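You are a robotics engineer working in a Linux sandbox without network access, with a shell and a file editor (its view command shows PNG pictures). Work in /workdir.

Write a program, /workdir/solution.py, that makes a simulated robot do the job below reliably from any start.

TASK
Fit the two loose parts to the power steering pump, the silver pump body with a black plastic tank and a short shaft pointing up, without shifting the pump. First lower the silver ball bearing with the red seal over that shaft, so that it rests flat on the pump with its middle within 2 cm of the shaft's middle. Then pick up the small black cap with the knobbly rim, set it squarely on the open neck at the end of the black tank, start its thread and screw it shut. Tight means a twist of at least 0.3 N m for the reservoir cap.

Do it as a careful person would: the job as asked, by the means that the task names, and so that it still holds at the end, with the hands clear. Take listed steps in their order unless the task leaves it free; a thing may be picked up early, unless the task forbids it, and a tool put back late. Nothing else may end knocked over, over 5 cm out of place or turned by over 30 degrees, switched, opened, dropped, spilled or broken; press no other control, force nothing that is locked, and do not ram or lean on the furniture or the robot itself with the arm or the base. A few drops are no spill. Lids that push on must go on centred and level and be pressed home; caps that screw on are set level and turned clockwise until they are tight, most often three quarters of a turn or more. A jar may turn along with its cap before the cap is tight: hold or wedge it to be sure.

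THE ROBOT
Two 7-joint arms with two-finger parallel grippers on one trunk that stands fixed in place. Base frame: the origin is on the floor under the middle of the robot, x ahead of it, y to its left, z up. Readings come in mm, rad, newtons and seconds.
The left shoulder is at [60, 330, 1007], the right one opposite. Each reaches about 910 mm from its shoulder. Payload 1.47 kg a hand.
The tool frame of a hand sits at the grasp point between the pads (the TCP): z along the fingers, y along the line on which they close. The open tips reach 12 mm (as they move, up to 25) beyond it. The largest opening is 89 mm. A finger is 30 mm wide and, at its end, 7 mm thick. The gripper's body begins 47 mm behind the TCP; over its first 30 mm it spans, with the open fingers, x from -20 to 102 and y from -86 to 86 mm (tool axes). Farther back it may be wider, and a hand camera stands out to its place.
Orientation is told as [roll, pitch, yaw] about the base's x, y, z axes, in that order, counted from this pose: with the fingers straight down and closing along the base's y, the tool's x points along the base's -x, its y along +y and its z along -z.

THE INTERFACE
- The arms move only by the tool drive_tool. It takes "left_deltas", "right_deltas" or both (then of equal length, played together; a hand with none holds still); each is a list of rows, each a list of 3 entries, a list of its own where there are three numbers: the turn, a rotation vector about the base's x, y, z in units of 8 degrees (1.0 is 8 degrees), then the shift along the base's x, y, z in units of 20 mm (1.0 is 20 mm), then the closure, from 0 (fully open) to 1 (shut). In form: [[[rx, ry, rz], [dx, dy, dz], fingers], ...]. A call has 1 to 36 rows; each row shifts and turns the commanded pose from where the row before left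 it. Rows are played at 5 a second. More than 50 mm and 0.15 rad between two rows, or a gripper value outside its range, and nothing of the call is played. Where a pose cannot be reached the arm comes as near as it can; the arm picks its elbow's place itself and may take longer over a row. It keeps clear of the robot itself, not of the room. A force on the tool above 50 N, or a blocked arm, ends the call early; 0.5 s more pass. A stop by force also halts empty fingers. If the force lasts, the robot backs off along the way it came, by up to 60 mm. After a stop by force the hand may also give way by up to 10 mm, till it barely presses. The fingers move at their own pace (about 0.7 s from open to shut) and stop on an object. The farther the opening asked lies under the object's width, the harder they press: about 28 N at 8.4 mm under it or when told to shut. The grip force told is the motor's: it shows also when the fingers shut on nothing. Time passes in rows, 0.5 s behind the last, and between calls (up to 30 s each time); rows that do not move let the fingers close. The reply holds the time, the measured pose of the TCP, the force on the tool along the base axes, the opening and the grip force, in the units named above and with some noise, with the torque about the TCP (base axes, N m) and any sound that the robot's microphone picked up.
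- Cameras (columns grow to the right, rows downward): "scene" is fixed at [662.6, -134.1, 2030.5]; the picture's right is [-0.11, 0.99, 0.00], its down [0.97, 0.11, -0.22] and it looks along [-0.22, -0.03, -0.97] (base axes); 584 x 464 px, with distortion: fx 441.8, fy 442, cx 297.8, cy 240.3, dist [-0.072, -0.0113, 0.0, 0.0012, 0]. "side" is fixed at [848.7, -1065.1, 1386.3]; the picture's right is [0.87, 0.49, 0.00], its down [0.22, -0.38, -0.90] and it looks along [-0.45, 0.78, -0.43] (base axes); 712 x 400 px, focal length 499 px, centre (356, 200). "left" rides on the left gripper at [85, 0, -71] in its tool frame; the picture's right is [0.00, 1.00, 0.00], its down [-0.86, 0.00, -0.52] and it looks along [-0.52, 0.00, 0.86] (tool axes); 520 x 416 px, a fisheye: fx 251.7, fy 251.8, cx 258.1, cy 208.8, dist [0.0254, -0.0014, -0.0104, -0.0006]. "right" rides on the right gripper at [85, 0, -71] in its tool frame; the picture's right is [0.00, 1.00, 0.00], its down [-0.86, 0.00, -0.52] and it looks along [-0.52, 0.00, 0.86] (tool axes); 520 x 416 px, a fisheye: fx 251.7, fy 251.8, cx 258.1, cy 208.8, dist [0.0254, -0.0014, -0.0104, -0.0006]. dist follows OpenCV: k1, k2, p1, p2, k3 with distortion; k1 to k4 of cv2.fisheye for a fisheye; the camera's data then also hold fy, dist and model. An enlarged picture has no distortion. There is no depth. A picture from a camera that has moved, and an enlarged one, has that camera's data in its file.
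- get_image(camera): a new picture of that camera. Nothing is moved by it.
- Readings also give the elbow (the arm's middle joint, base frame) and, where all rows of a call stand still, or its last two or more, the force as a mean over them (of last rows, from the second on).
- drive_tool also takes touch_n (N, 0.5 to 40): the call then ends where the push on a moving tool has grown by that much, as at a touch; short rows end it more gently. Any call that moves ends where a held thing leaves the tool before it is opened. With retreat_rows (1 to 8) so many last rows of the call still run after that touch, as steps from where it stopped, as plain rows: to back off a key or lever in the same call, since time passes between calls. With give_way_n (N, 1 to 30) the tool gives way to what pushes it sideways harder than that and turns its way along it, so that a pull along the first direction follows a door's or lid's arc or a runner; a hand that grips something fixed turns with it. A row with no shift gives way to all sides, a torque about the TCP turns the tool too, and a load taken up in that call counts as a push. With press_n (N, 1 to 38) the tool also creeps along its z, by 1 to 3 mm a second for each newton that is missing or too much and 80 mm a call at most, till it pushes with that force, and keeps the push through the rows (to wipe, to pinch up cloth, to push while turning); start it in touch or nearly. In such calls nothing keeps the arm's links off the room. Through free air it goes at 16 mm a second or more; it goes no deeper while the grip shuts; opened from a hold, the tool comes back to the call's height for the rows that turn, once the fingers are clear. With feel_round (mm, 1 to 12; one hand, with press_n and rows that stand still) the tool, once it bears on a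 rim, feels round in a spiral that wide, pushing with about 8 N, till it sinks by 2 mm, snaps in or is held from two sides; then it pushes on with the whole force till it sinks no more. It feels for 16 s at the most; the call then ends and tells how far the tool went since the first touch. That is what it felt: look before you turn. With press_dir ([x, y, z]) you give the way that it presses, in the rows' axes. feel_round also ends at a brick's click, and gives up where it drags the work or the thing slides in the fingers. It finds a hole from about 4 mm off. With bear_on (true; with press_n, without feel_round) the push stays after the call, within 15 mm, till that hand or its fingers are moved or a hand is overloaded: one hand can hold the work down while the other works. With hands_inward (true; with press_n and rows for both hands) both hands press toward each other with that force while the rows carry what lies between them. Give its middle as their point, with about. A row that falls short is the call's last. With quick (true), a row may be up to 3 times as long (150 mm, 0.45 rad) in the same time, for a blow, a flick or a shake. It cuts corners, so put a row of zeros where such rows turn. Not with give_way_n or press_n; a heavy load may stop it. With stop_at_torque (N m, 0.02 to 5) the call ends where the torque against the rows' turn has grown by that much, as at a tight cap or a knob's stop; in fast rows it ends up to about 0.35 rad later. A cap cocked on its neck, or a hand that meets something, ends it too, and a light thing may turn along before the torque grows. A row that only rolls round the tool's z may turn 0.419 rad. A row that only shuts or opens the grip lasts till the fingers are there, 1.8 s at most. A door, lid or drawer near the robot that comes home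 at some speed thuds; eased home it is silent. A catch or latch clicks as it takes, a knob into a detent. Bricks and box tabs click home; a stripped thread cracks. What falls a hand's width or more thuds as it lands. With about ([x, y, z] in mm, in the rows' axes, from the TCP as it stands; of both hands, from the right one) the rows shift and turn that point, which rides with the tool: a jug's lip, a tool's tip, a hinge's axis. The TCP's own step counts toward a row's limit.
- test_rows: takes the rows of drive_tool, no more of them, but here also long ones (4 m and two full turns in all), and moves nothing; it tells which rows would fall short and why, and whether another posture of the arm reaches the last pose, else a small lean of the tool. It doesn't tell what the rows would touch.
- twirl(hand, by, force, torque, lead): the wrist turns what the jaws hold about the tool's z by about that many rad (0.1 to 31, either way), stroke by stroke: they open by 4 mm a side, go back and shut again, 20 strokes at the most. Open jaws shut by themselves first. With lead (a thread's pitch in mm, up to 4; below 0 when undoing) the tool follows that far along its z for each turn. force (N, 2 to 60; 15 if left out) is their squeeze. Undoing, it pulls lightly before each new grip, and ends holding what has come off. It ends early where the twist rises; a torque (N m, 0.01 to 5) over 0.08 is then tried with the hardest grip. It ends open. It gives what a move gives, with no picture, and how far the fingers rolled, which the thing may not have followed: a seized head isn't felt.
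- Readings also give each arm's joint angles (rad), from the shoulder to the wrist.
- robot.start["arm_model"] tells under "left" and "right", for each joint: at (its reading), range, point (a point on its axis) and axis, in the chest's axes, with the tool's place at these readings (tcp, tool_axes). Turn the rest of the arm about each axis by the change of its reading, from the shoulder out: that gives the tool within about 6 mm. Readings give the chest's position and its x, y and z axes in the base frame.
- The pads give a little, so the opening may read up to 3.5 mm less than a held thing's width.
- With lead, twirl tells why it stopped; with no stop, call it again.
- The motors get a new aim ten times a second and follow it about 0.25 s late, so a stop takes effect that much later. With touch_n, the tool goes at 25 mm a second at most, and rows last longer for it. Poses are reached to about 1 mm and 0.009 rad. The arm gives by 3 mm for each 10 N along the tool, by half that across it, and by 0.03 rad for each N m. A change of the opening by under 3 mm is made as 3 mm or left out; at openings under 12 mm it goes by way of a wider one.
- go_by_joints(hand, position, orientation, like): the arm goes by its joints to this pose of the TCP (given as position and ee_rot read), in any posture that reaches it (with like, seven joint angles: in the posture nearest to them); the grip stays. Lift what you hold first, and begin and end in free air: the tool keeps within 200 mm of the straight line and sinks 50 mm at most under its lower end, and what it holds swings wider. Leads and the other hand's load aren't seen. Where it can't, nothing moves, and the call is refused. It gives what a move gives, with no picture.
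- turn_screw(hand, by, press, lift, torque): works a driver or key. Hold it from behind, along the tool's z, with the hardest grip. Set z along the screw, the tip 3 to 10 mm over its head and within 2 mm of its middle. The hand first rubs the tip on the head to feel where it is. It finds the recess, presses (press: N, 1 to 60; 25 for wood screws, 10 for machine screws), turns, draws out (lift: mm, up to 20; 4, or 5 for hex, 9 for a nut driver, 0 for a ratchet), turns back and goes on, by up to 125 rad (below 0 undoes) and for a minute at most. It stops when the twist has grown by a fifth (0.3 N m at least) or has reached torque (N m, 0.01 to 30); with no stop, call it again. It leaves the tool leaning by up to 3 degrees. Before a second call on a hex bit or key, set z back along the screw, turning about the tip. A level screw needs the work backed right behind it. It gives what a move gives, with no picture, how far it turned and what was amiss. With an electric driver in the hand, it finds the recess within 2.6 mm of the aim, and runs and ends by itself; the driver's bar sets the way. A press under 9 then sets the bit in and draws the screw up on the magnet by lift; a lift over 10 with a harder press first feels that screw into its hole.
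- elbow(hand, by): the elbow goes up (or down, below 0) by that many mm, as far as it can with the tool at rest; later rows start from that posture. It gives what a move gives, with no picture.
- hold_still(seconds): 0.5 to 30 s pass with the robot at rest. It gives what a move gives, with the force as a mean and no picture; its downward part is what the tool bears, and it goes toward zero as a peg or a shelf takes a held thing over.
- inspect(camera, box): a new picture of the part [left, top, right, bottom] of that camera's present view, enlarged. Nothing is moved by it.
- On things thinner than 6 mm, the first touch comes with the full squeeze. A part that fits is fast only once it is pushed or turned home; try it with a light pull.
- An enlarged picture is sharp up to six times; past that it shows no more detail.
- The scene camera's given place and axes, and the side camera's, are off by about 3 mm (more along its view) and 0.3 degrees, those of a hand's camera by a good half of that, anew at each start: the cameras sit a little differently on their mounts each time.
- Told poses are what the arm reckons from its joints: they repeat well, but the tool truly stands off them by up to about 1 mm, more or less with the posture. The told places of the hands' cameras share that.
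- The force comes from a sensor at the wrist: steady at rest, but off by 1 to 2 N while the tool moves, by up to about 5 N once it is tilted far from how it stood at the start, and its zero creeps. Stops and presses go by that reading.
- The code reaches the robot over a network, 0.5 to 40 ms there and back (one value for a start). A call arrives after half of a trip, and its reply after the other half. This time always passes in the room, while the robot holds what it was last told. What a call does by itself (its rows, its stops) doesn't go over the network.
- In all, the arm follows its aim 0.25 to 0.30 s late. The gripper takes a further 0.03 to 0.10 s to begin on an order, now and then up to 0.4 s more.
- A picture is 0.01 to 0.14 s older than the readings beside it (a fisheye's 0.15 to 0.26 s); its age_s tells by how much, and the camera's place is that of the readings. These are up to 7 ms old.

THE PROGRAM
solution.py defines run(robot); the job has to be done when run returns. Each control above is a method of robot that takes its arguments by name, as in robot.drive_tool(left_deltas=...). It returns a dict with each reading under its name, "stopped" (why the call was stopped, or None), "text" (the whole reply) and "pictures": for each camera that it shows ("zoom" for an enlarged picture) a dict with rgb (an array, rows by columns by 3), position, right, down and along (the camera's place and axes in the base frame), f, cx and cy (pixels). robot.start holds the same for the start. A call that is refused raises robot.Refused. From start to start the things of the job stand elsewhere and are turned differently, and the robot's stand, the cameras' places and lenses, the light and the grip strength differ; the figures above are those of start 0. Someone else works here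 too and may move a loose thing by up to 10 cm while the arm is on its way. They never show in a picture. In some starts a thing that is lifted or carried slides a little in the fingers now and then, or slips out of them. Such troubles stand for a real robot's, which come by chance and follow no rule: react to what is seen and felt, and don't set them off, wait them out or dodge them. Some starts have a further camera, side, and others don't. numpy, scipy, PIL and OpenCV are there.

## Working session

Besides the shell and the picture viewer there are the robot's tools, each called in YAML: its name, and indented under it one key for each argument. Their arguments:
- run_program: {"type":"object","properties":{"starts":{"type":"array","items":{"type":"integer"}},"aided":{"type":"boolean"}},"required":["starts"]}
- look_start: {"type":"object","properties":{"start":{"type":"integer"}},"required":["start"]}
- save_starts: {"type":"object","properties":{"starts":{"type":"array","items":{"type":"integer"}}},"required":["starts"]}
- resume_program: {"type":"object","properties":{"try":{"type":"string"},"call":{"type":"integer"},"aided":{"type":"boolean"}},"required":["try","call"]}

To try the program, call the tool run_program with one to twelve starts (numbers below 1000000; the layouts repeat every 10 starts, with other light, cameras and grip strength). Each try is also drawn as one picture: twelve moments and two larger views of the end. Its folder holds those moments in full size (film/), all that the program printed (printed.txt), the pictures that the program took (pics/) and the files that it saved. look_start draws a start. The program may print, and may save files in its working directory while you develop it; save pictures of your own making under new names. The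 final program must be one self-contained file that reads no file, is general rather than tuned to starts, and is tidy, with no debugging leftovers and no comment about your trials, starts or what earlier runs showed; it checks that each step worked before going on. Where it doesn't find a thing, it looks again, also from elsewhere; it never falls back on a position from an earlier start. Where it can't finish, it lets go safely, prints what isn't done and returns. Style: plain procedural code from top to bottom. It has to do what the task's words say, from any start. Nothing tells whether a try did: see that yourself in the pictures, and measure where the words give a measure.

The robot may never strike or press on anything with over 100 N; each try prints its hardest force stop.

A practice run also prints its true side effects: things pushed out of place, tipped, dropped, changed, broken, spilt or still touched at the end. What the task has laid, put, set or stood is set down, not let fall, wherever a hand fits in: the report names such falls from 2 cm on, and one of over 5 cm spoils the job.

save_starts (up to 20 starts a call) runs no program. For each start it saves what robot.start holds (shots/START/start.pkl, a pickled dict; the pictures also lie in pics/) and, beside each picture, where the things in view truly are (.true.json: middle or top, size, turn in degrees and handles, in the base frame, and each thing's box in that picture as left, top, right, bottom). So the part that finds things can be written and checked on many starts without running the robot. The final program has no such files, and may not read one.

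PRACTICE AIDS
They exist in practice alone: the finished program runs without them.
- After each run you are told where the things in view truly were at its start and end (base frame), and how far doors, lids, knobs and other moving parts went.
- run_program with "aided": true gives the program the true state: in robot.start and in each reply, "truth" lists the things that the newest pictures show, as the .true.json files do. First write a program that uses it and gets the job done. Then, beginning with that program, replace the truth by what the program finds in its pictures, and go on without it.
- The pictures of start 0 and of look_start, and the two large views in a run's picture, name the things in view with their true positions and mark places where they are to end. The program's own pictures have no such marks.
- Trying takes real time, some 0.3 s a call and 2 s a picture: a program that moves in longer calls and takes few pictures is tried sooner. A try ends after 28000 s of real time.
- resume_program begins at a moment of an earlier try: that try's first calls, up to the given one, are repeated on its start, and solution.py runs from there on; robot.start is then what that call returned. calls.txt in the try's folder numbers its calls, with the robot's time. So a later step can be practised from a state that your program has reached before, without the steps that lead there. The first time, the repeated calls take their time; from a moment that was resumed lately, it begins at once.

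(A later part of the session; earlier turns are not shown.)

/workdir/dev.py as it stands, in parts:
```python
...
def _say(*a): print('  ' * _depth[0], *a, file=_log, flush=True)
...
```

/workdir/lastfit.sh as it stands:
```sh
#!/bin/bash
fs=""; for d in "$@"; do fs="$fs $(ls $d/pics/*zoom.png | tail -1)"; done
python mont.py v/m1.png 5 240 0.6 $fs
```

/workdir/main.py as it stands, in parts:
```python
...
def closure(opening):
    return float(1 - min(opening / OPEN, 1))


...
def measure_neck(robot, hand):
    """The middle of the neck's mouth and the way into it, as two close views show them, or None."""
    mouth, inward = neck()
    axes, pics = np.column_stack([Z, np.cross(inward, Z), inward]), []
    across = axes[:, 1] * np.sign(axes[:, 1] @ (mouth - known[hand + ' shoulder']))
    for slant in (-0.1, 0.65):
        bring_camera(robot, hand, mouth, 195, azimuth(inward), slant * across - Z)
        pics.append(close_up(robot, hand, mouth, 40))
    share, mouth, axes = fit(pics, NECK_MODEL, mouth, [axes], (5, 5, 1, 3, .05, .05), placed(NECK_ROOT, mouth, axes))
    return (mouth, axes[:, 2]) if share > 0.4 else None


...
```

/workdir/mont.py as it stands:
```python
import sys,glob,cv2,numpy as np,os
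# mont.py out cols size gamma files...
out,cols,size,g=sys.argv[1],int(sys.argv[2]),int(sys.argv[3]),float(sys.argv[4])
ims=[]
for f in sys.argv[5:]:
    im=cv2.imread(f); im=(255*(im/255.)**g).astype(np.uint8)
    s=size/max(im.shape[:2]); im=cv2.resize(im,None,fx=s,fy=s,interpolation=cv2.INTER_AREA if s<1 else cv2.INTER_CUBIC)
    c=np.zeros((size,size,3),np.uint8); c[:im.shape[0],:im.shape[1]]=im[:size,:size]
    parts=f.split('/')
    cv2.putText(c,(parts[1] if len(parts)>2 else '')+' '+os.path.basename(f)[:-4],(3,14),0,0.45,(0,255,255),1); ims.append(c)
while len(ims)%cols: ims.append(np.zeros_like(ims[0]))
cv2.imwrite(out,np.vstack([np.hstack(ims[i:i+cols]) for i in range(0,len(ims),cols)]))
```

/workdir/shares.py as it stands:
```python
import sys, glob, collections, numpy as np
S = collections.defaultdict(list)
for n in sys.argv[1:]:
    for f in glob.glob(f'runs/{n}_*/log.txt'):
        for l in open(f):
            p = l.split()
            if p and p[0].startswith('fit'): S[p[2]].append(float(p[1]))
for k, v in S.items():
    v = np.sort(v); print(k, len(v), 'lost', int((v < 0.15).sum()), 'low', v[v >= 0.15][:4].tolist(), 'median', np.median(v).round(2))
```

```bash
cd /workdir && cat main.py dev.py > solution.py; sed -n '12,/bearing_is_on -> True/p' runs/044_start51/log.txt | grep -v parked | cut -c1-230 | head -90
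```

```text
 40s #17 find_part bearing [673.6 -72.4 939.2]
    spot_bearing -> ([ 591.  -282.   867.2])
   46s #20 examine right bearing [ 591.  -282.   867.2]
     fit05 0.89 examineB [ 594.6 -275.9  867.2] moved [3.6 6.1 0.1] [-0.0, 0.0, -1.0] 0.3s
    examine -> ([ 594.6 -275.9  867.2], [-0.0, 0.0, -1.0])
  find_part -> ([ 594.6 -275.9  867.2], [-0.0, 0.0, -1.0])
  plan_grip -> (right, [0.25, 0.08, -0.97], ([-3.2  0.  16.8], -15))
 50s #23 pick_up right bearing [ 594.6 -275.9  867.2] [0.25, 0.08, -0.97] ([-3.2  0.  16.8], -15)
   fit06 0.01 straddleB [ 598.9 -258.1  867.2] moved [ 4.3 17.7  0. ] [-0.0, -0.0, -1.0] 0.1s
  pick_up -> False
 54s #26 find_part bearing [ 594.6 -275.9  867.2]
    spot_bearing -> ([ 579.  -210.   867.2])
   59s #29 examine right bearing [ 579.  -210.   867.2]
     fit07 0.92 examineB [ 582.1 -206.   866.9] moved [ 3.1  4.  -0.3] [-0.0, 0.0, -1.0] 0.1s
    examine -> ([ 582.1 -206.   866.9], [-0.0, 0.0, -1.0])
  find_part -> ([ 582.1 -206.   866.9], [-0.0, 0.0, -1.0])
  plan_grip -> (right, [0.24, 0.1, -0.97], ([-3.2  0.  16.8], -15))
 64s #32 pick_up right bearing [ 582.1 -206.   866.9] [0.24, 0.1, -0.97] ([-3.2  0.  16.8], -15)
   fit08 0.71 straddleB [ 582.3 -206.1  867.9] moved [ 0.2 -0.1  1. ] [-0.03, -0.01, -1.0] 0.1s
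   . 37 right {'touch_n': 5} [580.7, -206.8, 884.7] F [-0.7, -0.4, -0.5] T [0.06, -0.11, -0.02] op 76.8 []
   . 39 right {} [580.7, -206.3, 905.7] F [-0.6, -0.6, 0.0] T [0.09, -0.07, 0.0] op 0.0 ['stopped in row 3 (right hand): the held thing left the tool; the commanded pose is now the measured one']
  pick_up -> False
 75s #40 find_part bearing [ 582.1 -206.   866.9]
    spot_bearing -> ([ 579.  -210.   867.2])
   80s #43 examine right bearing [ 579.  -210.   867.2]
     fit09 0.91 examineB [ 582.2 -205.4  867. ] moved [ 3.2  4.6 -0.2] [-0.0, 0.0, -1.0] 0.1s
    examine -> ([ 582.2 -205.4  867. ], [-0.0, 0.0, -1.0])
  find_part -> ([ 582.2 -205.4  867. ], [-0.0, 0.0, -1.0])
  plan_grip -> (right, [0.25, 0.08, -0.97], ([-3.2  0.  16.8], -15))
 84s #46 pick_up right bearing [ 582.2 -205.4  867. ] [0.25, 0.08, -0.97] ([-3.2  0.  16.8], -15)
   fit10 0.70 straddleB [ 582.6 -205.6  867.8] moved [ 0.3 -0.2  0.8] [-0.03, -0.0, -1.0] 0.1s
   . 51 right {'touch_n': 5} [581.3, -205.8, 885.0] F [-0.7, -0.4, -0.1] T [0.07, -0.1, -0.01] op 76.8 []
   . 53 right {} [581.8, -206.0, 906.8] F [-0.7, -0.2, 0.0] T [0.04, -0.09, -0.02] op 28.4 ['stopped in row 3 (right hand): the held thing left the tool; the commanded pose is now the measured one']
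  pick_up -> False
 95s #54 find_part bearing [ 582.2 -205.4  867. ]
    spot_bearing -> ([ 579.  -210.   867.2])
   100s #57 examine right bearing [ 579.  -210.   867.2]
     fit11 0.91 examineB [ 582.8 -205.5  867.1] moved [ 3.8  4.5 -0.1] [-0.0, 0.0, -1.0] 0.1s
    examine -> ([ 582.8 -205.5  867.1], [-0.0, 0.0, -1.0])
  find_part -> ([ 582.8 -205.5  867.1], [-0.0, 0.0, -1.0])
  plan_grip -> (right, [0.23, 0.11, -0.97], ([-3.2  0.  16.8], -15))
 104s #60 pick_up right bearing [ 582.8 -205.5  867.1] [0.23, 0.11, -0.97] ([-3.2  0.  16.8], -15)
   fit12 0.72 straddleB [ 583.1 -205.7  867.8] moved [ 0.3 -0.2  0.7] [-0.03, -0.01, -1.0] 0.1s
   . 65 right {'touch_n': 5} [582.0, -206.0, 884.5] F [-0.7, -0.5, -0.4] T [0.08, -0.09, -0.02] op 76.8 []
  pick_up -> True
 114s #67 lower_onto_shaft right ([-3.2  0.  16.8], -15)
     fit13 0.59 measure_holdB [ 583.  -205.6  889.2] moved [ 0.1 -0.  -0.3] [-0.03, -0.01, -1.0] 0.1s
    measure_hold -> ([-3.2  0.  17.1], -16.90)
   . 70 right {} [618.3, -151.7, 974.0] F [-1.1, 0.0, -0.6] T [0.03, -0.16, -0.04] op 0.0 ['stopped in row 6 (right hand): the held thing left the tool; the commanded pose is now the measured one']
 116s #70 bearing_is_on right
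   fit14 0.03 bearing_is_onB [683.  -70.7 957.4] moved [ 9.4  1.7 10.3] [-0.01, -0.01, -1.0] 0.1s
  bearing_is_on -> False
 119s #73 find_pump
   fit15 0.47 fit_tank [673.8 -72.8 939.3] moved [ 0.7  6.3 -4.1] [0.0, 0.0, 1.0] 0.1s
   fit16 0.85 measure_shaft [673.7 -72.4 939.3] moved [-0.1  0.3  0. ] [0.0, 0.0, 1.0] 0.2s
 132s #81 find_part bearing [ 582.8 -205.5  867.1]
    spot_bearing -> ([ 612.  -180.   867.3])
   136s #83 examine right bearing [ 612.  -180.   867.3]
     fit17 0.90 examineB [ 614.5 -173.1  867.1] moved [ 2.5  6.9 -0.2] [-0.0, 0.0, -1.0] 0.1s
    examine -> ([ 614.5 -173.1  867.1], [-0.0, 0.0, -1.0])
  find_part -> ([ 614.5 -173.1  867.1], [-0.0, 0.0, -1.0])
  plan_grip -> (right, [0.25, 0.07, -0.97], ([-3.2  0.  16.8], -15))
 140s #86 pick_up right bearing [ 614.5 -173.1  867.1] [0.25, 0.07, -0.97] ([-3.2  0.  16.8], -15)
   fit18 0.67 straddleB [ 615.1 -173.3  867.8] moved [ 0.6 -0.2  0.7] [-0.03, -0.0, -1.0] 0.1s
   . 91 right {'touch_n': 5} [614.6, -173.8, 884.9] F [-0.4, -0.4, -0.1] T [0.07, -0.06, 0.01] op 76.8 []
  pick_up -> True
 150s #93 lower_onto_shaft right ([-3.2  0.  16.8], -15)
     fit19 0.60 measure_holdB [ 615.  -173.4  889.2] moved [-0.8 -0.5  0.3] [-0.04, 0.01, -1.0] 0.2s
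    measure_hold -> ([-4.   0.  16.3], -16.89)
     fit20 0.60 measure_holdB [673.4 -72.6 986.3] moved [-0.1  0.1 -0. ] [-0.01, 0.01, -1.0] 0.1s
    measure_hold -> ([-4.  -0.  16.3], -17.29)
   . 100 right {'touch_n': 4} [673.5, -72.3, 969.4] F [-0.4, -0.4, -2.8] T [0.07, -0.07, 0.0] op 61.5 ["stopped in row 11 (right hand): the force on the tool changed by as much as was asked; the commanded pose now lies on the row'
     fit21 0.66 measure_holdB [673.2 -72.1 981.7] moved [-0.5  0.2 -4.2] [-0.04, 0.01, -1.0] 0.1s
    measure_hold -> ([-5.8 -0.  20.3], -19.70)
   . 105 right {'touch_n': 4} [672.9, -72.3, 969.3] F [-0.9, -0.8, -2.0] T [0.12, -0.14, 0.01] op 61.5 ["stopped in row 11 (right hand): the force on the tool changed by as much as was asked; the commanded pose now lies on the row
 168s #107 bearing_is_on right
   fit22 0.78 bearing_is_onB [675.1 -71.8 947. ] moved [ 1.3  0.7 -0.3] [0.04, 0.03, -1.0] 0.1s
   fit23 0.53 measure_shaft+ [673.5 -72.6 939.6] moved [-0.2 -0.2  0.3] [0.0, 0.0, 1.0] 0.1s
   fit24 0.79 measure_shaftE [673.5 -72.6 939.6] moved [-0.2 -0.2  0.3] [0.0, 0.0, 1.0] 0.1s
  bearing_is_on -> True
```

run_program:
  starts: [61,62,63,64,65,66,67,68,69,70,71,72]

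```text
start 61: the program ran to its end; ended at 175 s after 117 calls; force stops 0; side effects: none; picture: runs/046_start61/film.png
truly, at the start (base frame, mm): sealed ball bearing middle [595.0, -276.0, 868.0], turned -139.0 degrees; power steering pump middle [696.0, -6.0, 900.0], turned 0.0 degrees; reservoir cap middle [620.0, 270.0, 867.0], turned -90.0 degrees; pump shaft middle [674.0, -73.0, 953.0], turned to 0.0 degrees (shut 0.0, open 360.0)
truly, at the end (base frame, mm): sealed ball bearing middle [674.0, -71.0, 948.0], turned -134.0 degrees; power steering pump middle [696.0, -6.0, 900.0], turned 0.0 degrees
truly, parts that move: pump shaft turns from 0 (shut) to 360 (open) degrees: 0 at the start, 0 to 0 on the way, -0 at the end
Done: the bearing rests on the pump round the shaft, and the cap is tight.

start 62: the program ran to its end; ended at 175 s after 114 calls; force stops 0; side effects: none; picture: runs/046_start62/film.png
truly, at the start (base frame, mm): sealed ball bearing middle [565.0, -406.0, 868.0], turned -110.0 degrees; power steering pump middle [646.0, -6.0, 900.0], turned 0.0 degrees; reservoir cap middle [570.0, 270.0, 867.0], turned -90.0 degrees; pump shaft middle [624.0, -73.0, 953.0], turned to 0.0 degrees (shut 0.0, open 360.0)
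truly, at the end (base frame, mm): sealed ball bearing middle [625.0, -72.0, 948.0], turned -115.0 degrees; power steering pump middle [646.0, -6.0, 900.0], turned 0.0 degrees; reservoir cap middle [600.0, 108.0, 904.0], turned 180.0 degrees; pump shaft middle [624.0, -72.0, 953.0], turned to -0.0 degrees (shut 0.0, open 360.0)
truly, parts that move: pump shaft turns from 0 (shut) to 360 (open) degrees: 0 at the start, 0 to 0 on the way, -0 at the end
Done: the bearing rests on the pump round the shaft, and the cap is tight.

start 63: the program ran to its end; ended at 194 s after 125 calls; force stops 0; side effects: none; picture: runs/046_start63/film.png
truly, at the start (base frame, mm): sealed ball bearing middle [586.0, -156.0, 868.0], turned -81.0 degrees; power steering pump middle [696.0, 44.0, 900.0], turned 0.0 degrees; pump shaft middle [674.0, -23.0, 953.0], turned to 0.0 degrees (shut 0.0, open 360.0); reservoir cap middle [620.0, 320.0, 867.0], turned -90.0 degrees
truly, at the end (base frame, mm): sealed ball bearing middle [675.0, -22.0, 948.0], turned -79.0 degrees; power steering pump middle [696.0, 44.0, 900.0], turned 0.0 degrees; reservoir cap middle [650.0, 158.0, 904.0], turned -180.0 degrees
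truly, parts that move: pump shaft turns from 0 (shut) to 360 (open) degrees: 0 at the start, 0 to 0 on the way, -0 at the end
Done: the bearing rests on the pump round the shaft, and the cap is tight.

start 64: the program ran to its end; ended at 189 s after 128 calls; force stops 0; side effects: none; picture: runs/046_start64/film.png
truly, at the start (base frame, mm): sealed ball bearing middle [711.0, -177.0, 868.0], turned 26.0 degrees; power steering pump middle [696.0, -6.0, 900.0], turned 0.0 degrees; pump shaft middle [674.0, -72.0, 953.0], turned to 0.0 degrees (shut 0.0, open 360.0); reservoir cap middle [620.0, 270.0, 867.0], turned -90.0 degrees
truly, at the end (base frame, mm): sealed ball bearing middle [675.0, -72.0, 948.0], turned 24.0 degrees; power steering pump middle [696.0, -6.0, 900.0], turned 0.0 degrees
truly, parts that move: pump shaft turns from 0 (shut) to 360 (open) degrees: 0 at the start, 0 to 0 on the way, -0 at the end
Done: the bearing rests on the pump round the shaft, and the cap is tight.

start 65: the program ran to its end; ended at 165 s after 113 calls; force stops 0; side effects: none; picture: runs/046_start65/film.png
truly, at the start (base frame, mm): sealed ball bearing middle [568.0, -381.0, 868.0], turned 77.0 degrees; power steering pump middle [646.0, -56.0, 900.0], turned 0.0 degrees; pump shaft middle [624.0, -123.0, 953.0], turned to 0.0 degrees (shut 0.0, open 360.0); reservoir cap middle [570.0, 220.0, 867.0], turned -90.0 degrees
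truly, at the end (base frame, mm): sealed ball bearing middle [625.0, -122.0, 948.0], turned 84.0 degrees; power steering pump middle [646.0, -56.0, 900.0], turned 0.0 degrees; pump shaft middle [624.0, -122.0, 953.0], turned to -0.0 degrees (shut 0.0, open 360.0)
truly, parts that move: pump shaft turns from 0 (shut) to 360 (open) degrees: 0 at the start, 0 to 0 on the way, -0 at the end
Done: the bearing rests on the pump round the shaft, and the cap is tight.

start 66: the program ran to its end; ended at 168 s after 116 calls; force stops 0; side effects: none; picture: runs/046_start66/film.png
truly, at the start (base frame, mm): sealed ball bearing middle [578.0, -420.0, 868.0], turned 93.0 degrees; power steering pump middle [646.0, -6.0, 900.0], turned 0.0 degrees; pump shaft middle [624.0, -73.0, 953.0], turned to 0.0 degrees (shut 0.0, open 360.0); reservoir cap middle [570.0, 270.0, 867.0], turned -90.0 degrees
truly, at the end (base frame, mm): sealed ball bearing middle [624.0, -72.0, 948.0], turned 92.0 degrees; power steering pump middle [646.0, -6.0, 900.0], turned 0.0 degrees; reservoir cap middle [600.0, 108.0, 904.0], turned -180.0 degrees; pump shaft middle [624.0, -72.0, 953.0], turned to -0.0 degrees (shut 0.0, open 360.0)
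truly, parts that move: pump shaft turns from 0 (shut) to 360 (open) degrees: 0 at the start, 0 to 0 on the way, -0 at the end
Done: the bearing rests on the pump round the shaft, and the cap is tight.

start 67: the program ran to its end; ended at 168 s after 113 calls; force stops 0; side effects: none; picture: runs/046_start67/film.png
truly, at the start (base frame, mm): sealed ball bearing middle [676.0, -363.0, 868.0], turned 103.0 degrees; power steering pump middle [646.0, -56.0, 900.0], turned 0.0 degrees; pump shaft middle [624.0, -122.0, 953.0], turned to 0.0 degrees (shut 0.0, open 360.0); reservoir cap middle [570.0, 220.0, 867.0], turned -90.0 degrees
truly, at the end (base frame, mm): sealed ball bearing middle [624.0, -121.0, 948.0], turned 110.0 degrees; power steering pump middle [646.0, -56.0, 900.0], turned 0.0 degrees; pump shaft middle [624.0, -122.0, 953.0], turned to -0.0 degrees (shut 0.0, open 360.0)
truly, parts that move: pump shaft turns from 0 (shut) to 360 (open) degrees: 0 at the start, 0 to 0 on the way, -0 at the end
Done: the bearing rests on the pump round the shaft, and the cap is tight.

start 68: the program ran to its end; ended at 219 s after 150 calls; force stops 0; side effects: none; picture: runs/046_start68/film.png
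truly, at the start (base frame, mm): sealed ball bearing middle [572.0, -429.0, 868.0], turned -110.0 degrees; power steering pump middle [696.0, -6.0, 900.0], turned 0.0 degrees; pump shaft middle [674.0, -73.0, 953.0], turned to 0.0 degrees (shut 0.0, open 360.0); reservoir cap middle [620.0, 270.0, 867.0], turned -90.0 degrees
truly, at the end (base frame, mm): sealed ball bearing middle [675.0, -71.0, 948.0], turned -110.0 degrees; power steering pump middle [696.0, -6.0, 900.0], turned 0.0 degrees
truly, parts that move: pump shaft turns from 0 (shut) to 360 (open) degrees: 0 at the start, 0 to 0 on the way, -0 at the end
Done: the bearing rests on the pump round the shaft, and the cap is tight.

start 69: the program ran to its end; ended at 179 s after 114 calls; force stops 0; side effects: none; picture: runs/046_start69/film.png
truly, at the start (base frame, mm): sealed ball bearing middle [713.0, -416.0, 868.0], turned -170.0 degrees; power steering pump middle [746.0, -6.0, 900.0], turned 0.0 degrees
truly, at the end (base frame, mm): sealed ball bearing middle [725.0, -72.0, 948.0], turned -175.0 degrees; power steering pump middle [746.0, -6.0, 900.0], turned 0.0 degrees
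truly, parts that move: pump shaft turns from 0 (shut) to 360 (open) degrees: 0 at the start, 0 to 0 on the way, -0 at the end
Done: the bearing rests on the pump round the shaft, and the cap is tight.

start 70: the program ran to its end; ended at 209 s after 142 calls; force stops 0; side effects: none; picture: runs/046_start70/film.png
truly, at the start (base frame, mm): sealed ball bearing middle [754.0, -443.0, 868.0], turned -167.0 degrees; power steering pump middle [696.0, -56.0, 900.0], turned 0.0 degrees; reservoir cap middle [620.0, 220.0, 867.0], turned -90.0 degrees
truly, at the end (base frame, mm): sealed ball bearing middle [675.0, -122.0, 948.0], turned -169.0 degrees; power steering pump middle [696.0, -56.0, 900.0], turned 0.0 degrees; pump shaft middle [674.0, -122.0, 953.0], turned to 0.0 degrees (shut 0.0, open 360.0)
truly, parts that move: pump shaft turns from 0 (shut) to 360 (open) degrees: 0 at the start, 0 to 0 on the way, 0 at the end
Done: the bearing rests on the pump round the shaft, and the cap is tight.

start 71: the program ran to its end; ended at 173 s after 117 calls; force stops 0; side effects: none; picture: runs/046_start71/film.png
truly, at the start (base frame, mm): sealed ball bearing middle [595.0, -276.0, 868.0], turned -139.0 degrees; power steering pump middle [696.0, -6.0, 900.0], turned 0.0 degrees; pump shaft middle [674.0, -73.0, 953.0], turned to 0.0 degrees (shut 0.0, open 360.0); reservoir cap middle [620.0, 270.0, 867.0], turned -90.0 degrees
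truly, at the end (base frame, mm): sealed ball bearing middle [674.0, -72.0, 948.0], turned -133.0 degrees; power steering pump middle [696.0, -6.0, 900.0], turned 0.0 degrees
truly, parts that move: pump shaft turns from 0 (shut) to 360 (open) degrees: 0 at the start, 0 to 0 on the way, -0 at the end
Done: the bearing rests on the pump round the shaft, and the cap is tight.

start 72: the program ran to its end; ended at 206 s after 139 calls; force stops 0; side effects: none; picture: runs/046_start72/film.png
truly, at the start (base frame, mm): sealed ball bearing middle [565.0, -406.0, 868.0], turned -110.0 degrees; power steering pump middle [646.0, -6.0, 900.0], turned 0.0 degrees; pump shaft middle [624.0, -73.0, 953.0], turned to 0.0 degrees (shut 0.0, open 360.0); reservoir cap middle [570.0, 270.0, 867.0], turned -90.0 degrees
truly, at the end (base frame, mm): sealed ball bearing middle [625.0, -72.0, 948.0], turned -116.0 degrees; power steering pump middle [646.0, -6.0, 900.0], turned 0.0 degrees; reservoir cap middle [601.0, 108.0, 904.0], turned 180.0 degrees; pump shaft middle [624.0, -72.0, 953.0], turned to -0.0 degrees (shut 0.0, open 360.0)
truly, parts that move: pump shaft turns from 0 (shut) to 360 (open) degrees: 0 at the start, 0 to 0 on the way, -0 at the end
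Done: the bearing rests on the pump round the shaft, and the cap is tight.
```

```bash
cd /workdir; python summ.py 046; python shares.py 044 046; ./lastfit.sh runs/046_*
```

```text
046_start61 FP#0 Pb-15#23 Pc25#59 started tw31:0.75 | low [0.48, 0.53, 0.59] Done
046_start62 FP#0 Pb-15#23 Pc25#59 started tw28:0.65 | low [0.52, 0.53, 0.61] Done
046_start63 FP#0 Pb-15#24 !pick_up Pb-15#33 Pc25#69 started tw29:0.61 | low [0.01, 0.47, 0.52] Done
046_start64 FP#0 Pb-15#23 !pick_up Pb-15#32 Pc25#68 started tw33:0.61 | low [0.05, 0.46, 0.5] Done
046_start65 FP#0 Pb-15#23 Pc25#59 started tw27:0.68 | low [0.32, 0.48, 0.58] Done
046_start66 FP#0 Pb-15#23 Pc25#59 started tw30:0.69 | low [0.46, 0.5, 0.52] Done
046_start67 FP#0 Pb-15#23 Pc25#59 started tw27:0.54 | low [0.48, 0.48, 0.6] Done
046_start68 FP#0 Pb-15#23 !pick_up Pb-15#32 SLIP !bearing_is_on FP#45 Pb-15#58 Pc25#94 started tw29:0.58 | low [0.04, 0.05, 0.49] Done
046_start69 FP#0 Pb-15#23 Pc25#59 started tw28:0.75 | low [0.47, 0.49, 0.58] Done
046_start70 FP#0 Pb-15#23 SLIP !bearing_is_on FP#36 Pb-15#49 Pc25#85 started tw30:0.79 | low [0.02, 0.5, 0.52] Done
046_start71 FP#0 Pb-15#23 Pc25#59 started tw31:0.61 | low [0.45, 0.48, 0.58] Done
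046_start72 FP#0 Pb-15#23 SLIP !bearing_is_on FP#36 Pb-15#49 Pc25#85 started tw27:0.58 | low [0.03, 0.46, 0.46] Done
fit_tank 26 lost 0 low [0.32, 0.45, 0.45, 0.46] median 0.48
calibrate 44 lost 0 low [0.83, 0.83, 0.86, 0.86] median 0.91
measure_shaft 26 lost 0 low [0.81, 0.83, 0.83, 0.83] median 0.85
examineB 36 lost 0 low [0.8, 0.82, 0.82, 0.83] median 0.88
straddleB 36 lost 7 low [0.67, 0.67, 0.67, 0.68] median 0.7
measure_holdB 51 lost 0 low [0.52, 0.52, 0.53, 0.53] median 0.6
bearing_is_onB 26 lost 4 low [0.74, 0.74, 0.75, 0.75] median 0.77
measure_shaft+ 22 lost 0 low [0.47, 0.47, 0.48, 0.48] median 0.5
measure_shaftE 22 lost 0 low [0.71, 0.72, 0.73, 0.73] median 0.76
examineC 22 lost 0 low [0.91, 0.92, 0.93, 0.94] median 0.95
measure_neck 22 lost 0 low [0.46, 0.48, 0.53, 0.54] median 0.72
straddleC 22 lost 0 low [0.57, 0.57, 0.58, 0.58] median 0.6
measure_holdC 22 lost 0 low [0.74, 0.75, 0.75, 0.75] median 0.77
cap_is_onC 22 lost 0 low [0.69, 0.71, 0.72, 0.73] median 0.78
```

```bash
cd /workdir && grep -H "measure_neck \[" runs/04[46]_*/log.txt | grep " fit" | awk '{print $3, $0}' | sort | cut -c1-150 | head -24; fs=$(grep -H "measure_neck \[" runs/04[46]_*/log.txt | grep " fit" | awk '{print $3, $1, $2}' | sort | head -4 | sed 's/log.txt: *//' | awk '{print $2".jpg"}'); echo $fs; python mont.py v/a.png 2 600 1.0 $fs; cat mont.py
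```

```text
0.46 runs/046_start64/log.txt:   fit15 0.46 measure_neck [650.3 100.2 904.9] moved [ 0.9 -0.4  1.1] [0.01, -1.0, 0.0] 0.2s
0.48 runs/046_start72/log.txt:   fit19 0.48 measure_neck [600.8  99.4 904.4] moved [ 0.3 -0.6  1.4] [-0.01, -1.0, 0.0] 0.1s
0.53 runs/046_start68/log.txt:   fit21 0.53 measure_neck [650.5  99.3 904.3] moved [ 1.6 -1.4  0.9] [-0.02, -1.0, 0.0] 0.2s
0.54 runs/044_start52/log.txt:   fit15 0.54 measure_neck [599.6  99.  904.1] moved [ 0.  -0.9  0.7] [0.02, -1.0, 0.0] 0.1s
0.60 runs/044_start56/log.txt:   fit13 0.60 measure_neck [599.3  99.8 902.7] moved [-1.5 -0.5 -1.9] [-0.02, -1.0, 0.0] 0.1s
0.62 runs/044_start51/log.txt:   fit26 0.62 measure_neck [649.7  99.2 904. ] moved [ 0.3 -0.8  0.4] [0.0, -1.0, 0.0] 0.3s
0.62 runs/044_start58/log.txt:   fit15 0.62 measure_neck [649.3  99.5 903.9] moved [-0.7 -0.8  0.1] [0.01, -1.0, 0.0] 0.2s
0.65 runs/044_start59/log.txt:   fit13 0.65 measure_neck [700.1  99.1 903.6] moved [-0.2 -1.3  0.5] [0.01, -1.0, 0.0] 0.2s
0.65 runs/046_start63/log.txt:   fit15 0.65 measure_neck [649.8 149.2 903.2] moved [-0.4 -1.7 -0.4] [0.01, -1.0, 0.0] 0.1s
0.65 runs/046_start65/log.txt:   fit13 0.65 measure_neck [599.6  49.2 904. ] moved [-0.3 -1.2  1.2] [-0.01, -1.0, 0.0] 0.5s
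0.69 runs/046_start70/log.txt:   fit19 0.69 measure_neck [650.   49.4 903.9] moved [-0.7 -0.3  0.5] [-0.01, -1.0, 0.0] 0.2s
0.74 runs/044_start53/log.txt:   fit13 0.74 measure_neck [650.  149.2 904.5] moved [ 0.9 -1.8  0.7] [-0.0, -1.0, 0.0] 0.1s
0.74 runs/044_start54/log.txt:   fit13 0.74 measure_neck [649.6 100.2 903.7] moved [-0.5  0.1  0.7] [-0.0, -1.0, -0.0] 0.1s
0.75 runs/046_start66/log.txt:   fit15 0.75 measure_neck [599.9 100.7 903.5] moved [ 0.7 -0.2  2. ] [0.0, -1.0, -0.0] 0.2s
0.82 runs/044_start60/log.txt:   fit13 0.82 measure_neck [650.3  49.8 904.3] moved [ 1.8 -0.6  0.9] [-0.0, -1.0, 0.0] 0.1s
0.82 runs/046_start71/log.txt:   fit13 0.82 measure_neck [650.5 100.1 903.9] moved [ 0.6 -0.1  0.4] [-0.0, -1.0, 0.0] 0.2s
0.87 runs/046_start61/log.txt:   fit13 0.87 measure_neck [649.9  99.3 903.4] moved [-0.8 -0.3 -0.3] [0.01, -1.0, 0.0] 0.2s
0.90 runs/044_start55/log.txt:   fit17 0.90 measure_neck [599.7  49.4 904. ] moved [-0.9  0.4  0.6] [-0.0, -1.0, 0.0] 0.1s
0.90 runs/044_start57/log.txt:   fit13 0.90 measure_neck [600.3  50.2 904.4] moved [ 1.1 -0.2  0.6] [0.01, -1.0, 0.0] 0.1s
0.92 runs/046_start67/log.txt:   fit13 0.92 measure_neck [599.7  49.7 903.7] moved [ 0.7 -1.3  0.1] [-0.0, -1.0, 0.0] 0.1s
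0.92 runs/046_start69/log.txt:   fit13 0.92 measure_neck [700.4  99.4 903.6] moved [-1.  -0.5  0.7] [0.0, -1.0, 0.0] 0.2s
0.95 runs/046_start62/log.txt:   fit13 0.95 measure_neck [599.7  99.7 903.6] moved [-0.3 -1.   0.3] [-0.0, -1.0, -0.0] 0.1s
runs/046_start64/fit15.jpg runs/046_start72/fit19.jpg runs/046_start68/fit21.jpg runs/044_start52/fit15.jpg
import sys,glob,cv2,numpy as np,os
# mont.py out cols size gamma files...
out,cols,size,g=sys.argv[1],int(sys.argv[2]),int(sys.argv[3]),float(sys.argv[4])
ims=[]
for f in sys.argv[5:]:
    im=cv2.imread(f); im=(255*(im/255.)**g).astype(np.uint8)
    s=size/max(im.shape[:2]); im=cv2.resize(im,None,fx=s,fy=s,interpolation=cv2.INTER_AREA if s<1 else cv2.INTER_CUBIC)
    c=np.zeros((size,size,3),np.uint8); c[:im.shape[0],:im.shape[1]]=im[:size,:size]
    parts=f.split('/')
    cv2.putText(c,(parts[1] if len(parts)>2 else '')+' '+os.path.basename(f)[:-4],(3,14),0,0.45,(0,255,255),1); ims.append(c)
while len(ims)%cols: ims.append(np.zeros_like(ims[0]))
cv2.imwrite(out,np.vstack([np.hstack(ims[i:i+cols]) for i in range(0,len(ims),cols)]))
```

```bash
cd /workdir && python - <<'E'
import cv2, numpy as np
ims=[cv2.imread(f) for f in 'runs/046_start64/fit15.jpg runs/046_start72/fit19.jpg'.split()]
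cv2.imwrite('v/a.png', np.vstack(ims))
E
```

```text
(no output)
```

View /workdir/v/a.png

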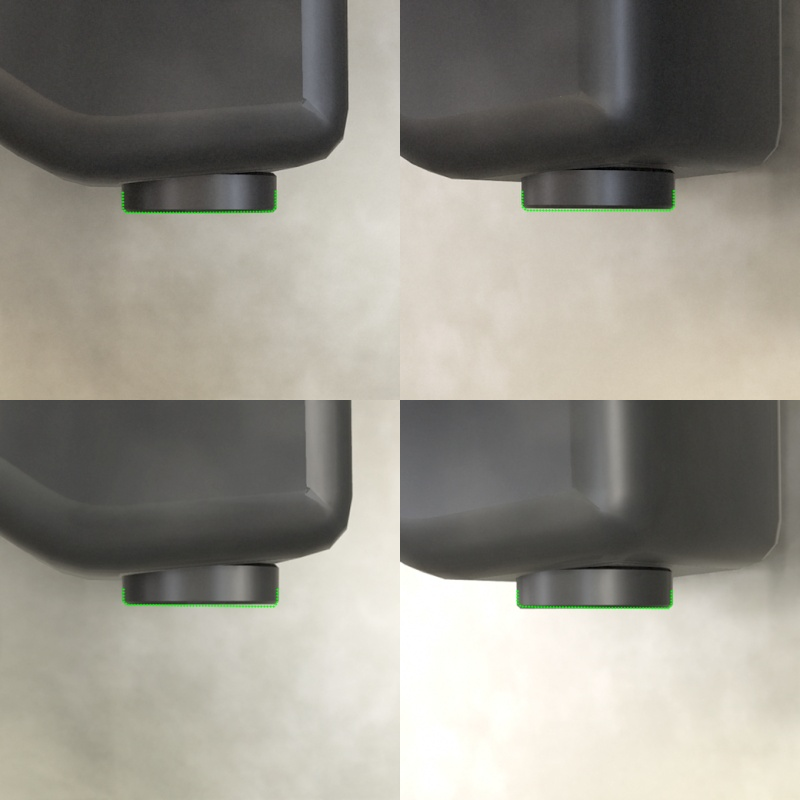

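```bash
cd /workdir && sed -i 's/return (mouth, axes\[:, 2\]) if share > 0.4 else None/return (mouth, axes[:, 2]) if share > 0.25 else None/' main.py && grep -n "share > 0.25" main.py; cat drops.py; sed -n '68,90p' runs/046_start62/calls.txt | tr '\n' ';'; sed -n '/start_thread left/,/tighten left/p' runs/046_start62/log.txt | cut -c1-200
```

```text
644:    return (mouth, axes[:, 2]) if share > 0.25 else None

DROPS = {'bearing': 3, 'cap': 3}; _rng = []
def BEFORE(robot, name, k):
    if not _rng: _rng.append(np.random.default_rng(int(abs(robot.start['left_position'][0]) * 10) + SEED))
    if name != 'drive_tool' or len(k) > 1: return
    h = 'left' if 'left_deltas' in k else 'right'; rows = k[h + '_deltas']
    for part in (BEARING, CAP):
        if holds(h, part) and known[h + '_grip_force'] > 10 and rows[0][2] == 1 and len(rows) >= 6 and DROPS[part['name']] > 0:
            DROPS[part['name']] -= 1
            rows = [list(r) for r in rows[:32]] + [[[0, 0, 0], [0, 0, 0], 1.0] for _ in range(4)]
            n = len(rows) - 4
            i = int(_rng[0].integers(max(n - 6, 0), n - 1) if part is BEARING else _rng[0].integers(max(n - 4, 0), n + 2))
            rows[i][2] = rows[i + 1][2] = closure(part['width'] + 14)
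            k[h + '_deltas'] = rows[:i + 4]; _say('DROP', part['name'], i, n)
SEED = 0
68 119.4 s hold_still;69 119.4 s inspect;70 121.0 s drive_tool;71 121.9 s drive_tool;72 123.5 s drive_tool;73 126.6 s drive_tool;74 128.0 s drive_tool;75 129.0 s hold_still;76 130.0 s drive_tool;77 130.9 s drive_tool;78 132.9 s drive_tool;79 134.6 s drive_tool;80 135.3 s drive_tool;81 136.1 s drive_tool;82 136.8 s drive_tool;83 137.6 s drive_tool;84 138.3 s drive_tool;85 139.1 s drive_tool;86 139.8 s drive_tool;87 140.6 s drive_tool;88 141.3 s drive_tool;89 142.1 s drive_tool;90 142.8 s drive_tool; 115s #66 start_thread left ([ 6.1  0.  21. ], 25) [599.7  99.7 903.6] [-0. -1. -0.]
     fit15 0.80 measure_holdC [599.4 153.7 902.7] moved [-0.6  0.7 -1.9] [0.0, -1.0, 0.01] 0.2s
    measure_hold -> ([ 4.  -0.  21.2], 25.45)
   . 72 left {'touch_n': 6} [602.2, 129.3, 908.4] F [-1.6, 2.6, -0.5] T [0.0, -0.06, 0.07] op 43.2 []
   . 73 left {'stop_at_torque': 0.3} [597.9, 128.8, 908.5] F [0.9, 1.7, -2.4] T [0.05, -0.04, 0.05] op 43.2 []
  start_thread -> (started, ([ 4.  -0.  21.2], 25.45))
 130s #76 tighten left [600.2 107.9 903.4] [-0. -1. -0.]
```

```bash
cd /workdir && cat > drops2.py <<'E'

_st = {'armed': False, 'left': 1}
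def BEFORE(robot, name, k):
    if name != 'drive_tool': return
    if 'stop_at_torque' in k and _st['left']:
        _st['armed'] = True; _st['left'] -= 1; return
    if _st['armed']:
        _st['armed'] = False
        h = 'left' if 'left_deltas' in k else 'right'
        k[h + '_deltas'] = [[[0, 0, 0], [0, 0, 0], closure(58)]] * 3 + [[[0, 0, 0], [0, 1, 0], closure(58)]] + [[[0, 0, 0], [0, 0, 0], 1.0]] * 4
        _say('DROP on neck')
E
cat main.py dev.py drops2.py > solution.py
```

```text
(no output)
```

run_program:
  starts: [12,19]
  aided: true

```text
start 12: the program ran to its end; ended at 508 s after 295 calls; force stops 0; side effects: none; picture: runs/047_start12/film.png
truly, at the start (base frame, mm): sealed ball bearing middle [565.0, -406.0, 868.0], turned -110.0 degrees; power steering pump middle [646.0, -6.0, 900.0], turned 0.0 degrees; pump shaft middle [624.0, -73.0, 953.0], turned to 0.0 degrees (shut 0.0, open 360.0); reservoir cap middle [570.0, 270.0, 867.0], turned -90.0 degrees
truly, at the end (base frame, mm): sealed ball bearing middle [624.0, -72.0, 948.0], turned -103.0 degrees; power steering pump middle [646.0, -6.0, 900.0], turned 0.0 degrees; reservoir cap middle [600.0, 108.0, 904.0], turned 180.0 degrees; pump shaft middle [624.0, -72.0, 953.0], turned to -0.0 degrees (shut 0.0, open 360.0)
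truly, parts that move: pump shaft turns from 0 (shut) to 360 (open) degrees: 0 at the start, 0 to 0 on the way, -0 at the end; degreaser spray bottle trigger turns from 0 (shut) to 20 (open) degrees: -0 at the start, -0 to -0 on the way, -0 at the end
Stopped: the cap was not found
Not done: the cap is not screwed shut.

start 19: the program ran to its end; ended at 313 s after 169 calls; force stops 0; side effects: none; picture: runs/047_start19/film.png
truly, at the start (base frame, mm): sealed ball bearing middle [713.0, -416.0, 868.0], turned -170.0 degrees; power steering pump middle [746.0, -6.0, 900.0], turned 0.0 degrees; reservoir cap middle [670.0, 270.0, 867.0], turned -90.0 degrees; pump shaft middle [724.0, -73.0, 953.0], turned to 0.0 degrees (shut 0.0, open 360.0)
truly, at the end (base frame, mm): sealed ball bearing middle [725.0, -72.0, 948.0], turned -170.0 degrees; power steering pump middle [746.0, -6.0, 900.0], turned 0.0 degrees
truly, parts that move: pump shaft turns from 0 (shut) to 360 (open) degrees: 0 at the start, 0 to 0 on the way, -0 at the end
Stopped: the cap lies where no hand can take it
Not done: the cap is not screwed shut.
```

```bash
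cd /workdir && for d in runs/047_*; do sed -n '/DROP/,$p' $d/log.txt | grep -v parked | cut -c1-200; done
```

```text
   DROP on neck
  start_thread -> (slipped, ([ 5.5  0.  21.2], 26.23))
 193s #125 find_part cap [596.5 144.5 912.2] left
    spot_cap -> ([ 326.1 -174.6  868. ])
   205s #131 examine left cap [ 326.1 -174.6  868. ]
     fit26 0.14 examineC [ 265.6 -149.7  886.9] moved [-60.5  24.9  18.9] [0.0, 0.0, -1.0] 0.1s
     fit27 0.14 examineC [ 303.  -149.2  913.3] moved [-23.1  25.4  29.3] [0.74, -0.0, -0.67] 4.9s
    spot_cap -> ([248.6 -65.9 868. ], [409.1  95.5 868. ], [421.5  19.3 868. ], [448.6 106.  868. ], [767.6 236.4 868. ])
   226s #143 examine left cap [448.6 106.  868. ]
     fit28 0.10 examineC [491.2 119.3 860.1] moved [42.5 13.3 -7.8] [0.0, 0.0, -1.0] 0.1s
     fit29 0.26 examineC [462.2  81.1 843.2] moved [ 13.6 -24.9 -40.8] [-0.99, -0.0, 0.14] 4.9s
   236s #152 examine left cap [409.1  95.5 868. ]
     fit30 0.12 examineC [452.3 123.2 861.3] moved [43.2 27.7 -6.7] [-0.0, 0.0, -1.0] 0.2s
     . 156 left {} [319.6, 155.0, 984.4] F [0.1, 0.0, -0.1] T [0.0, 0.01, 0.0] op 88.9 ['left hand out of reach, approached as far as the arm can: row 4 (row 4: joint 4 at its end (1 is at the shoulde
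     fit31 0.23 examineC [458.2  91.9 853.6] moved [ 49.1  -3.6 -30.4] [-0.99, -0.0, -0.16] 4.8s
   249s #161 examine left cap [767.6 236.4 868. ]
     fit32 0.10 examineC [754.8 232.8 869.5] moved [-12.8  -3.6   1.5] [0.0, 0.0, -1.0] 0.2s
     fit33 0.21 examineC [779.8 244.7 865.2] moved [ 12.1   8.3 -18.8] [-0.86, 0.0, -0.51] 6.8s
    spot_cap -> ([ 428.1 -570.9  868. ], [423.6 -88.  868. ], [446.2  -7.4 868. ], [462.9 -97.8 868. ], [600.5 143.6 868. ])
   286s #176 examine left cap [600.5 143.6 868. ]
     fit34 0.18 examineC [595.2  91.3 858.1] moved [ -5.2 -52.3  -9.9] [-0.0, -0.0, -1.0] 0.2s
     fit35 0.25 examineC [598.1 100.6 880. ] moved [ -2.4 -43.   -4. ] [-0.12, 0.83, -0.54] 4.7s
   295s #185 examine left cap [446.2  -7.4 868. ]
     fit36 0.11 examineC [453.8 -70.5 861.6] moved [  7.6 -63.1  -6.4] [0.0, 0.0, -1.0] 0.1s
     fit37 0.27 examineC [457.1  10.7 870.4] moved [ 10.9  18.1 -13.6] [-0.9, -0.0, -0.43] 6.5s
   309s #194 examine left cap [462.9 -97.8 868. ]
     fit38 0.09 examineC [428.  -79.3 869.3] moved [-35.   18.5   1.3] [-0.0, -0.0, -1.0] 0.2s
     fit39 0.27 examineC [ 459.  -106.5  869.8] moved [ -4.   -8.8 -14.2] [-0.94, -0.0, -0.35] 5.0s
    spot_cap -> ([ 298.5 -272.2  868. ], [429.7  86.6 868. ], [443.6  10.8 868. ], [464.2  95.6 868. ], [769.6 232.4 868. ])
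   345s #208 examine left cap [464.2  95.6 868. ]
     fit40 0.10 examineC [454.1 104.6 867.2] moved [-10.1   9.   -0.8] [0.0, -0.0, -1.0] 0.1s
     fit41 0.26 examineC [458.  104.4 869.3] moved [ -6.2   8.8 -14.7] [-0.91, 0.0, -0.41] 6.8s
   354s #217 examine left cap [429.7  86.6 868. ]
     fit42 0.09 examineC [453.3 144.8 858.1] moved [23.6 58.2 -9.9] [-0.0, 0.0, -1.0] 0.2s
     fit43 0.25 examineC [456.8  90.  868.6] moved [ 27.1   3.3 -15.4] [-0.86, -0.0, -0.5] 4.4s
   370s #226 examine left cap [769.6 232.4 868. ]
     fit44 0.10 examineC [755.  225.4 872.3] moved [-14.6  -7.    4.3] [0.0, 0.0, -1.0] 0.2s
     fit45 0.20 examineC [782.  236.7 861.8] moved [ 12.4   4.3 -22.2] [-0.86, -0.0, -0.51] 4.6s
    spot_cap -> ([ 456.5 -329.   868. ], [ 460.7 -583.3  868. ])
   403s #241 examine left cap [ 456.5 -329.   868. ]
     fit46 0.11 examineC [ 454.  -367.6  860.9] moved [ -2.6 -38.6  -7.1] [0.0, -0.0, -1.0] 0.1s
     fit47 0.27 examineC [ 459.2 -321.3  845.5] moved [  2.6   7.6 -38.5] [-0.95, -0.0, 0.33] 5.1s
    spot_cap -> ([458.2 327.5 868. ])
   434s #255 examine left cap [458.2 327.5 868. ]
     fit48 0.11 examineC [454.  368.  868.6] moved [-4.2 40.5  0.7] [0.0, -0.0, -1.0] 0.1s
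     . 259 left {} [355.1, 328.5, 986.9] F [0.5, 0.2, 0.5] T [-0.04, 0.1, -0.03] op 88.9 ['left hand out of reach, approached as far as the arm can: row 4 (row 4: joint 2, 4 at its end (1 is at the sh
     fit49 0.35 examineC [465.  324.9 847.7] moved [  6.8  -2.6 -36.3] [-1.0, -0.0, -0.06] 4.6s
    spot_cap -> ([267.6 -97.9 868. ], [ 324.3 -112.3  868. ], [ 357.6 -116.8  868. ], [433.7  37.3 868. ], [ 694.8 -141.3  868. ])
   453s #267 examine left cap [433.7  37.3 868. ]
     fit50 0.10 examineC [448.1  44.6 877.9] moved [14.4  7.4 10. ] [0.0, -0.0, -1.0] 0.3s
     fit51 0.28 examineC [461.9  26.4 843.5] moved [ 28.1 -10.8 -40.5] [-0.99, -0.0, 0.13] 5.0s
   464s #276 examine left cap [795.3  10.6 868. ]
     fit52 0.13 examineC [783.   52.4 873.1] moved [-12.2  41.7   5.1] [-0.0, -0.0, -1.0] 0.1s
     fit53 0.24 examineC [822.4  10.5 849.7] moved [ 27.1  -0.1 -34.3] [-1.0, -0.0, 0.05] 7.2s
   479s #285 examine left cap [ 694.8 -141.3  868. ]
     fit54 0.13 examineC [672.2 -89.2 871.9] moved [-22.6  52.1   3.9] [-0.0, 0.0, -1.0] 0.2s
     fit55 0.24 examineC [690.5 -92.9 884.7] moved [-4.3 48.4  0.7] [0.79, -0.61, -0.09] 7.1s
 TRUE {'centre': [600.0, 108.0, 904.0], 'size': [44.0, 44.0, 15.0], 'yaw': 180.0, 'tilt': 90, 'foot_top_z': [873.0, 935.0]}
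 lens [-1.7  0.1  1.2] [-0.5  1.6 -3.4] qmax [2.4 2.  2.6 3.2 3.  1.9 3. ] [1.4 0.9 1.  2.5 0.8 1.7 2. ]
   DROP on neck
  start_thread -> (slipped, ([ 5.2  0.  20.8], 25.62))
 198s #116 find_part cap [695.6 143.6 911.1] left
    spot_cap -> ()
    spot_cap -> ([ 315.8 -272.5  867.5], [627.  345.7 867.5])
   216s #125 examine left cap [627.  345.7 867.5]
     fit24 0.03 examineC [636.7 344.7 865.5] moved [ 9.7 -0.9 -2. ] [-0.0, 0.0, -1.0] 0.2s
     fit25 0.06 examineC [601.2 312.2 888.4] moved [-25.8 -33.5   4.9] [0.08, -0.95, 0.29] 4.6s
   226s #134 examine left cap [ 315.8 -272.5  867.5]
     fit26 0.11 examineC [ 281.7 -235.9  862.6] moved [-34.1  36.6  -5. ] [0.0, 0.0, -1.0] 0.2s
     fit27 0.28 examineC [ 305.2 -227.8  921.5] moved [-10.6  44.6  38. ] [0.85, 0.0, -0.53] 5.9s
    spot_cap -> ([695.1 -12.4 867.5], [711.6 144.  867.5])
   268s #149 examine left cap [711.6 144.  867.5]
     fit28 0.22 examineC [693.2  95.5 880.3] moved [-18.4 -48.5  12.8] [0.0, -0.0, -1.0] 0.2s
     fit29 0.28 examineC [702.4 100.  878.5] moved [ -9.2 -44.   -5. ] [-0.03, 0.83, -0.55] 6.1s
   280s #158 examine left cap [695.1 -12.4 867.5]
     fit30 0.06 examineC [678.3  16.2 870. ] moved [-16.8  28.6   2.5] [0.0, -0.0, -1.0] 0.1s
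     fit31 0.43 examineC [677.8  36.8 880.8] moved [-17.3  49.2  -2.7] [-0.99, -0.03, 0.1] 5.9s
    examine -> ([677.8  36.8 880.8], [-0.99, -0.03, 0.1])
  find_part -> ([677.8  36.8 880.8], [-0.99, -0.03, 0.1])
 TRUE {'centre': [700.0, 108.0, 904.0], 'size': [44.0, 44.0, 15.0], 'yaw': 180.0, 'tilt': 90, 'foot_top_z': [873.0, 935.0]}
 lens [ 1.5  0.  -3.2] [-3.5  1.   3.7] qmax [2.2 1.1 2.7 2.9 1.1 1.8 2.5] [0.9 0.8 0.6 2.1 0.7 1.7 1.8]
```

```bash
cd /workdir && python - <<'E'
import glob,re
for f in sorted(glob.glob('runs/03[5-9]_*/log.txt')+glob.glob('runs/04[0-2]_*/log.txt')):
    L=open(f).read().split('\n')
    for i,l in enumerate(L):
        p=l.split()
        if p and p[0].startswith('fit') and p[2].startswith('examine') and i and 'examine' in L[i-1] and L[i-1].split()[0].startswith('fit') or (p and p[0].startswith('fit') and p[2].startswith('examine') and float(p[-1][:-1])>1.5):
            t=[x for x in L[i+1:i+5] if 'TRUE' in x]
            print(f[5:16], p[1], p[2], re.search(r'\[[^\]]*\]',l)[0], re.findall(r'\[[^\]]*\]',l)[-1], '|', re.sub(r"'size'.*?\],|'foot.*|TRUE|'", '', t[0]).strip() if t else '')
E
```

```text
(no output)
```

```bash
cd /workdir && ls runs | tail -48 | head -26 | tr '\n' ' '; grep -h "examine" runs/040_start1*/log.txt | head -12 | cut -c1-160
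```

```text
034_start44 034_start45 034_start46 034_start47 034_start48 034_start49 035_start11 035_start14 035_start15 035_start19 036_start19 037_start19 038_start15 039_start15 040_start10 040_start11 040_start12 040_start17 040_start18 040_start19 041_start41 042_start41 043_start50 044_start51 044_start52 044_start53    43s #19 examine right bearing [ 747. -438.  867.]
    examine -> ([ 753.9 -442.1  867.9], [-0.0, 0.0, -1.0])
   58s #28 examine right bearing [ 651. -441.  867.]
    examine -> ([ 657.7 -446.8  868. ], [-0.0, 0.0, -1.0])
   95s #54 examine right bearing [ 687.  -225.   867.2]
    examine -> ([ 691.8 -228.1  867.7], [0.0, -0.0, -1.0])
   133s #80 examine right bearing [ 654.  -246.   867.1]
    examine -> ([ 664.8 -250.9  866.5], [0.0, -0.0, -1.0])
   153s #94 examine right bearing [ 657.  -246.   867.1]
    examine -> ([ 664.8 -251.2  866.4], [0.0, -0.0, -1.0])
   190s #120 examine right bearing [ 657.  -216.   867.3]
    examine -> ([ 661.9 -221.3  867.9], [-0.0, -0.0, -1.0])
```

```bash
cd /workdir && python - <<'E'
import glob,re
for f in sorted(glob.glob('runs/03[5-9]_*/log.txt')+glob.glob('runs/04[0-2]_*/log.txt')):
    L=open(f).read().split('\n')
    for i,l in enumerate(L):
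        p=l.split()
        if p and p[0].startswith('fit') and p[-1].endswith('s') and float(p[-1][:-1])>1.5:
            t=[x for x in L[i+1:i+5] if 'TRUE' in x]
            print(f[5:16], p[1], re.search(r'\[[^\]]*\]',l)[0], re.findall(r'\[[^\]]*\]',l)[-1], '|', re.sub(r"'size'.*?\],|'foot.*|TRUE|'", '', t[0]).strip() if t else '')
E
```

```text
040_start12 0.57 [ 614.3 -138.   889.2] [0.23, -0.97, 0.01] | {centre: [614.0, -139.0, 891.0],  yaw: -166.0, tilt: 90,
040_start17 0.65 [603.6 222.8 881.9] [-0.02, -1.0, 0.0] | {centre: [603.0, 224.0, 882.0],  yaw: 179.0, tilt: 90,
040_start17 0.69 [600.2 222.1 882.6] [-0.0, -1.0, 0.01] | {centre: [600.0, 223.0, 882.0],  yaw: 180.0, tilt: 90,
040_start19 0.46 [ 730.6 -123.   891.3] [0.02, -1.0, -0.01] | {centre: [730.0, -123.0, 891.0],  yaw: -178.0, tilt: 90,
```

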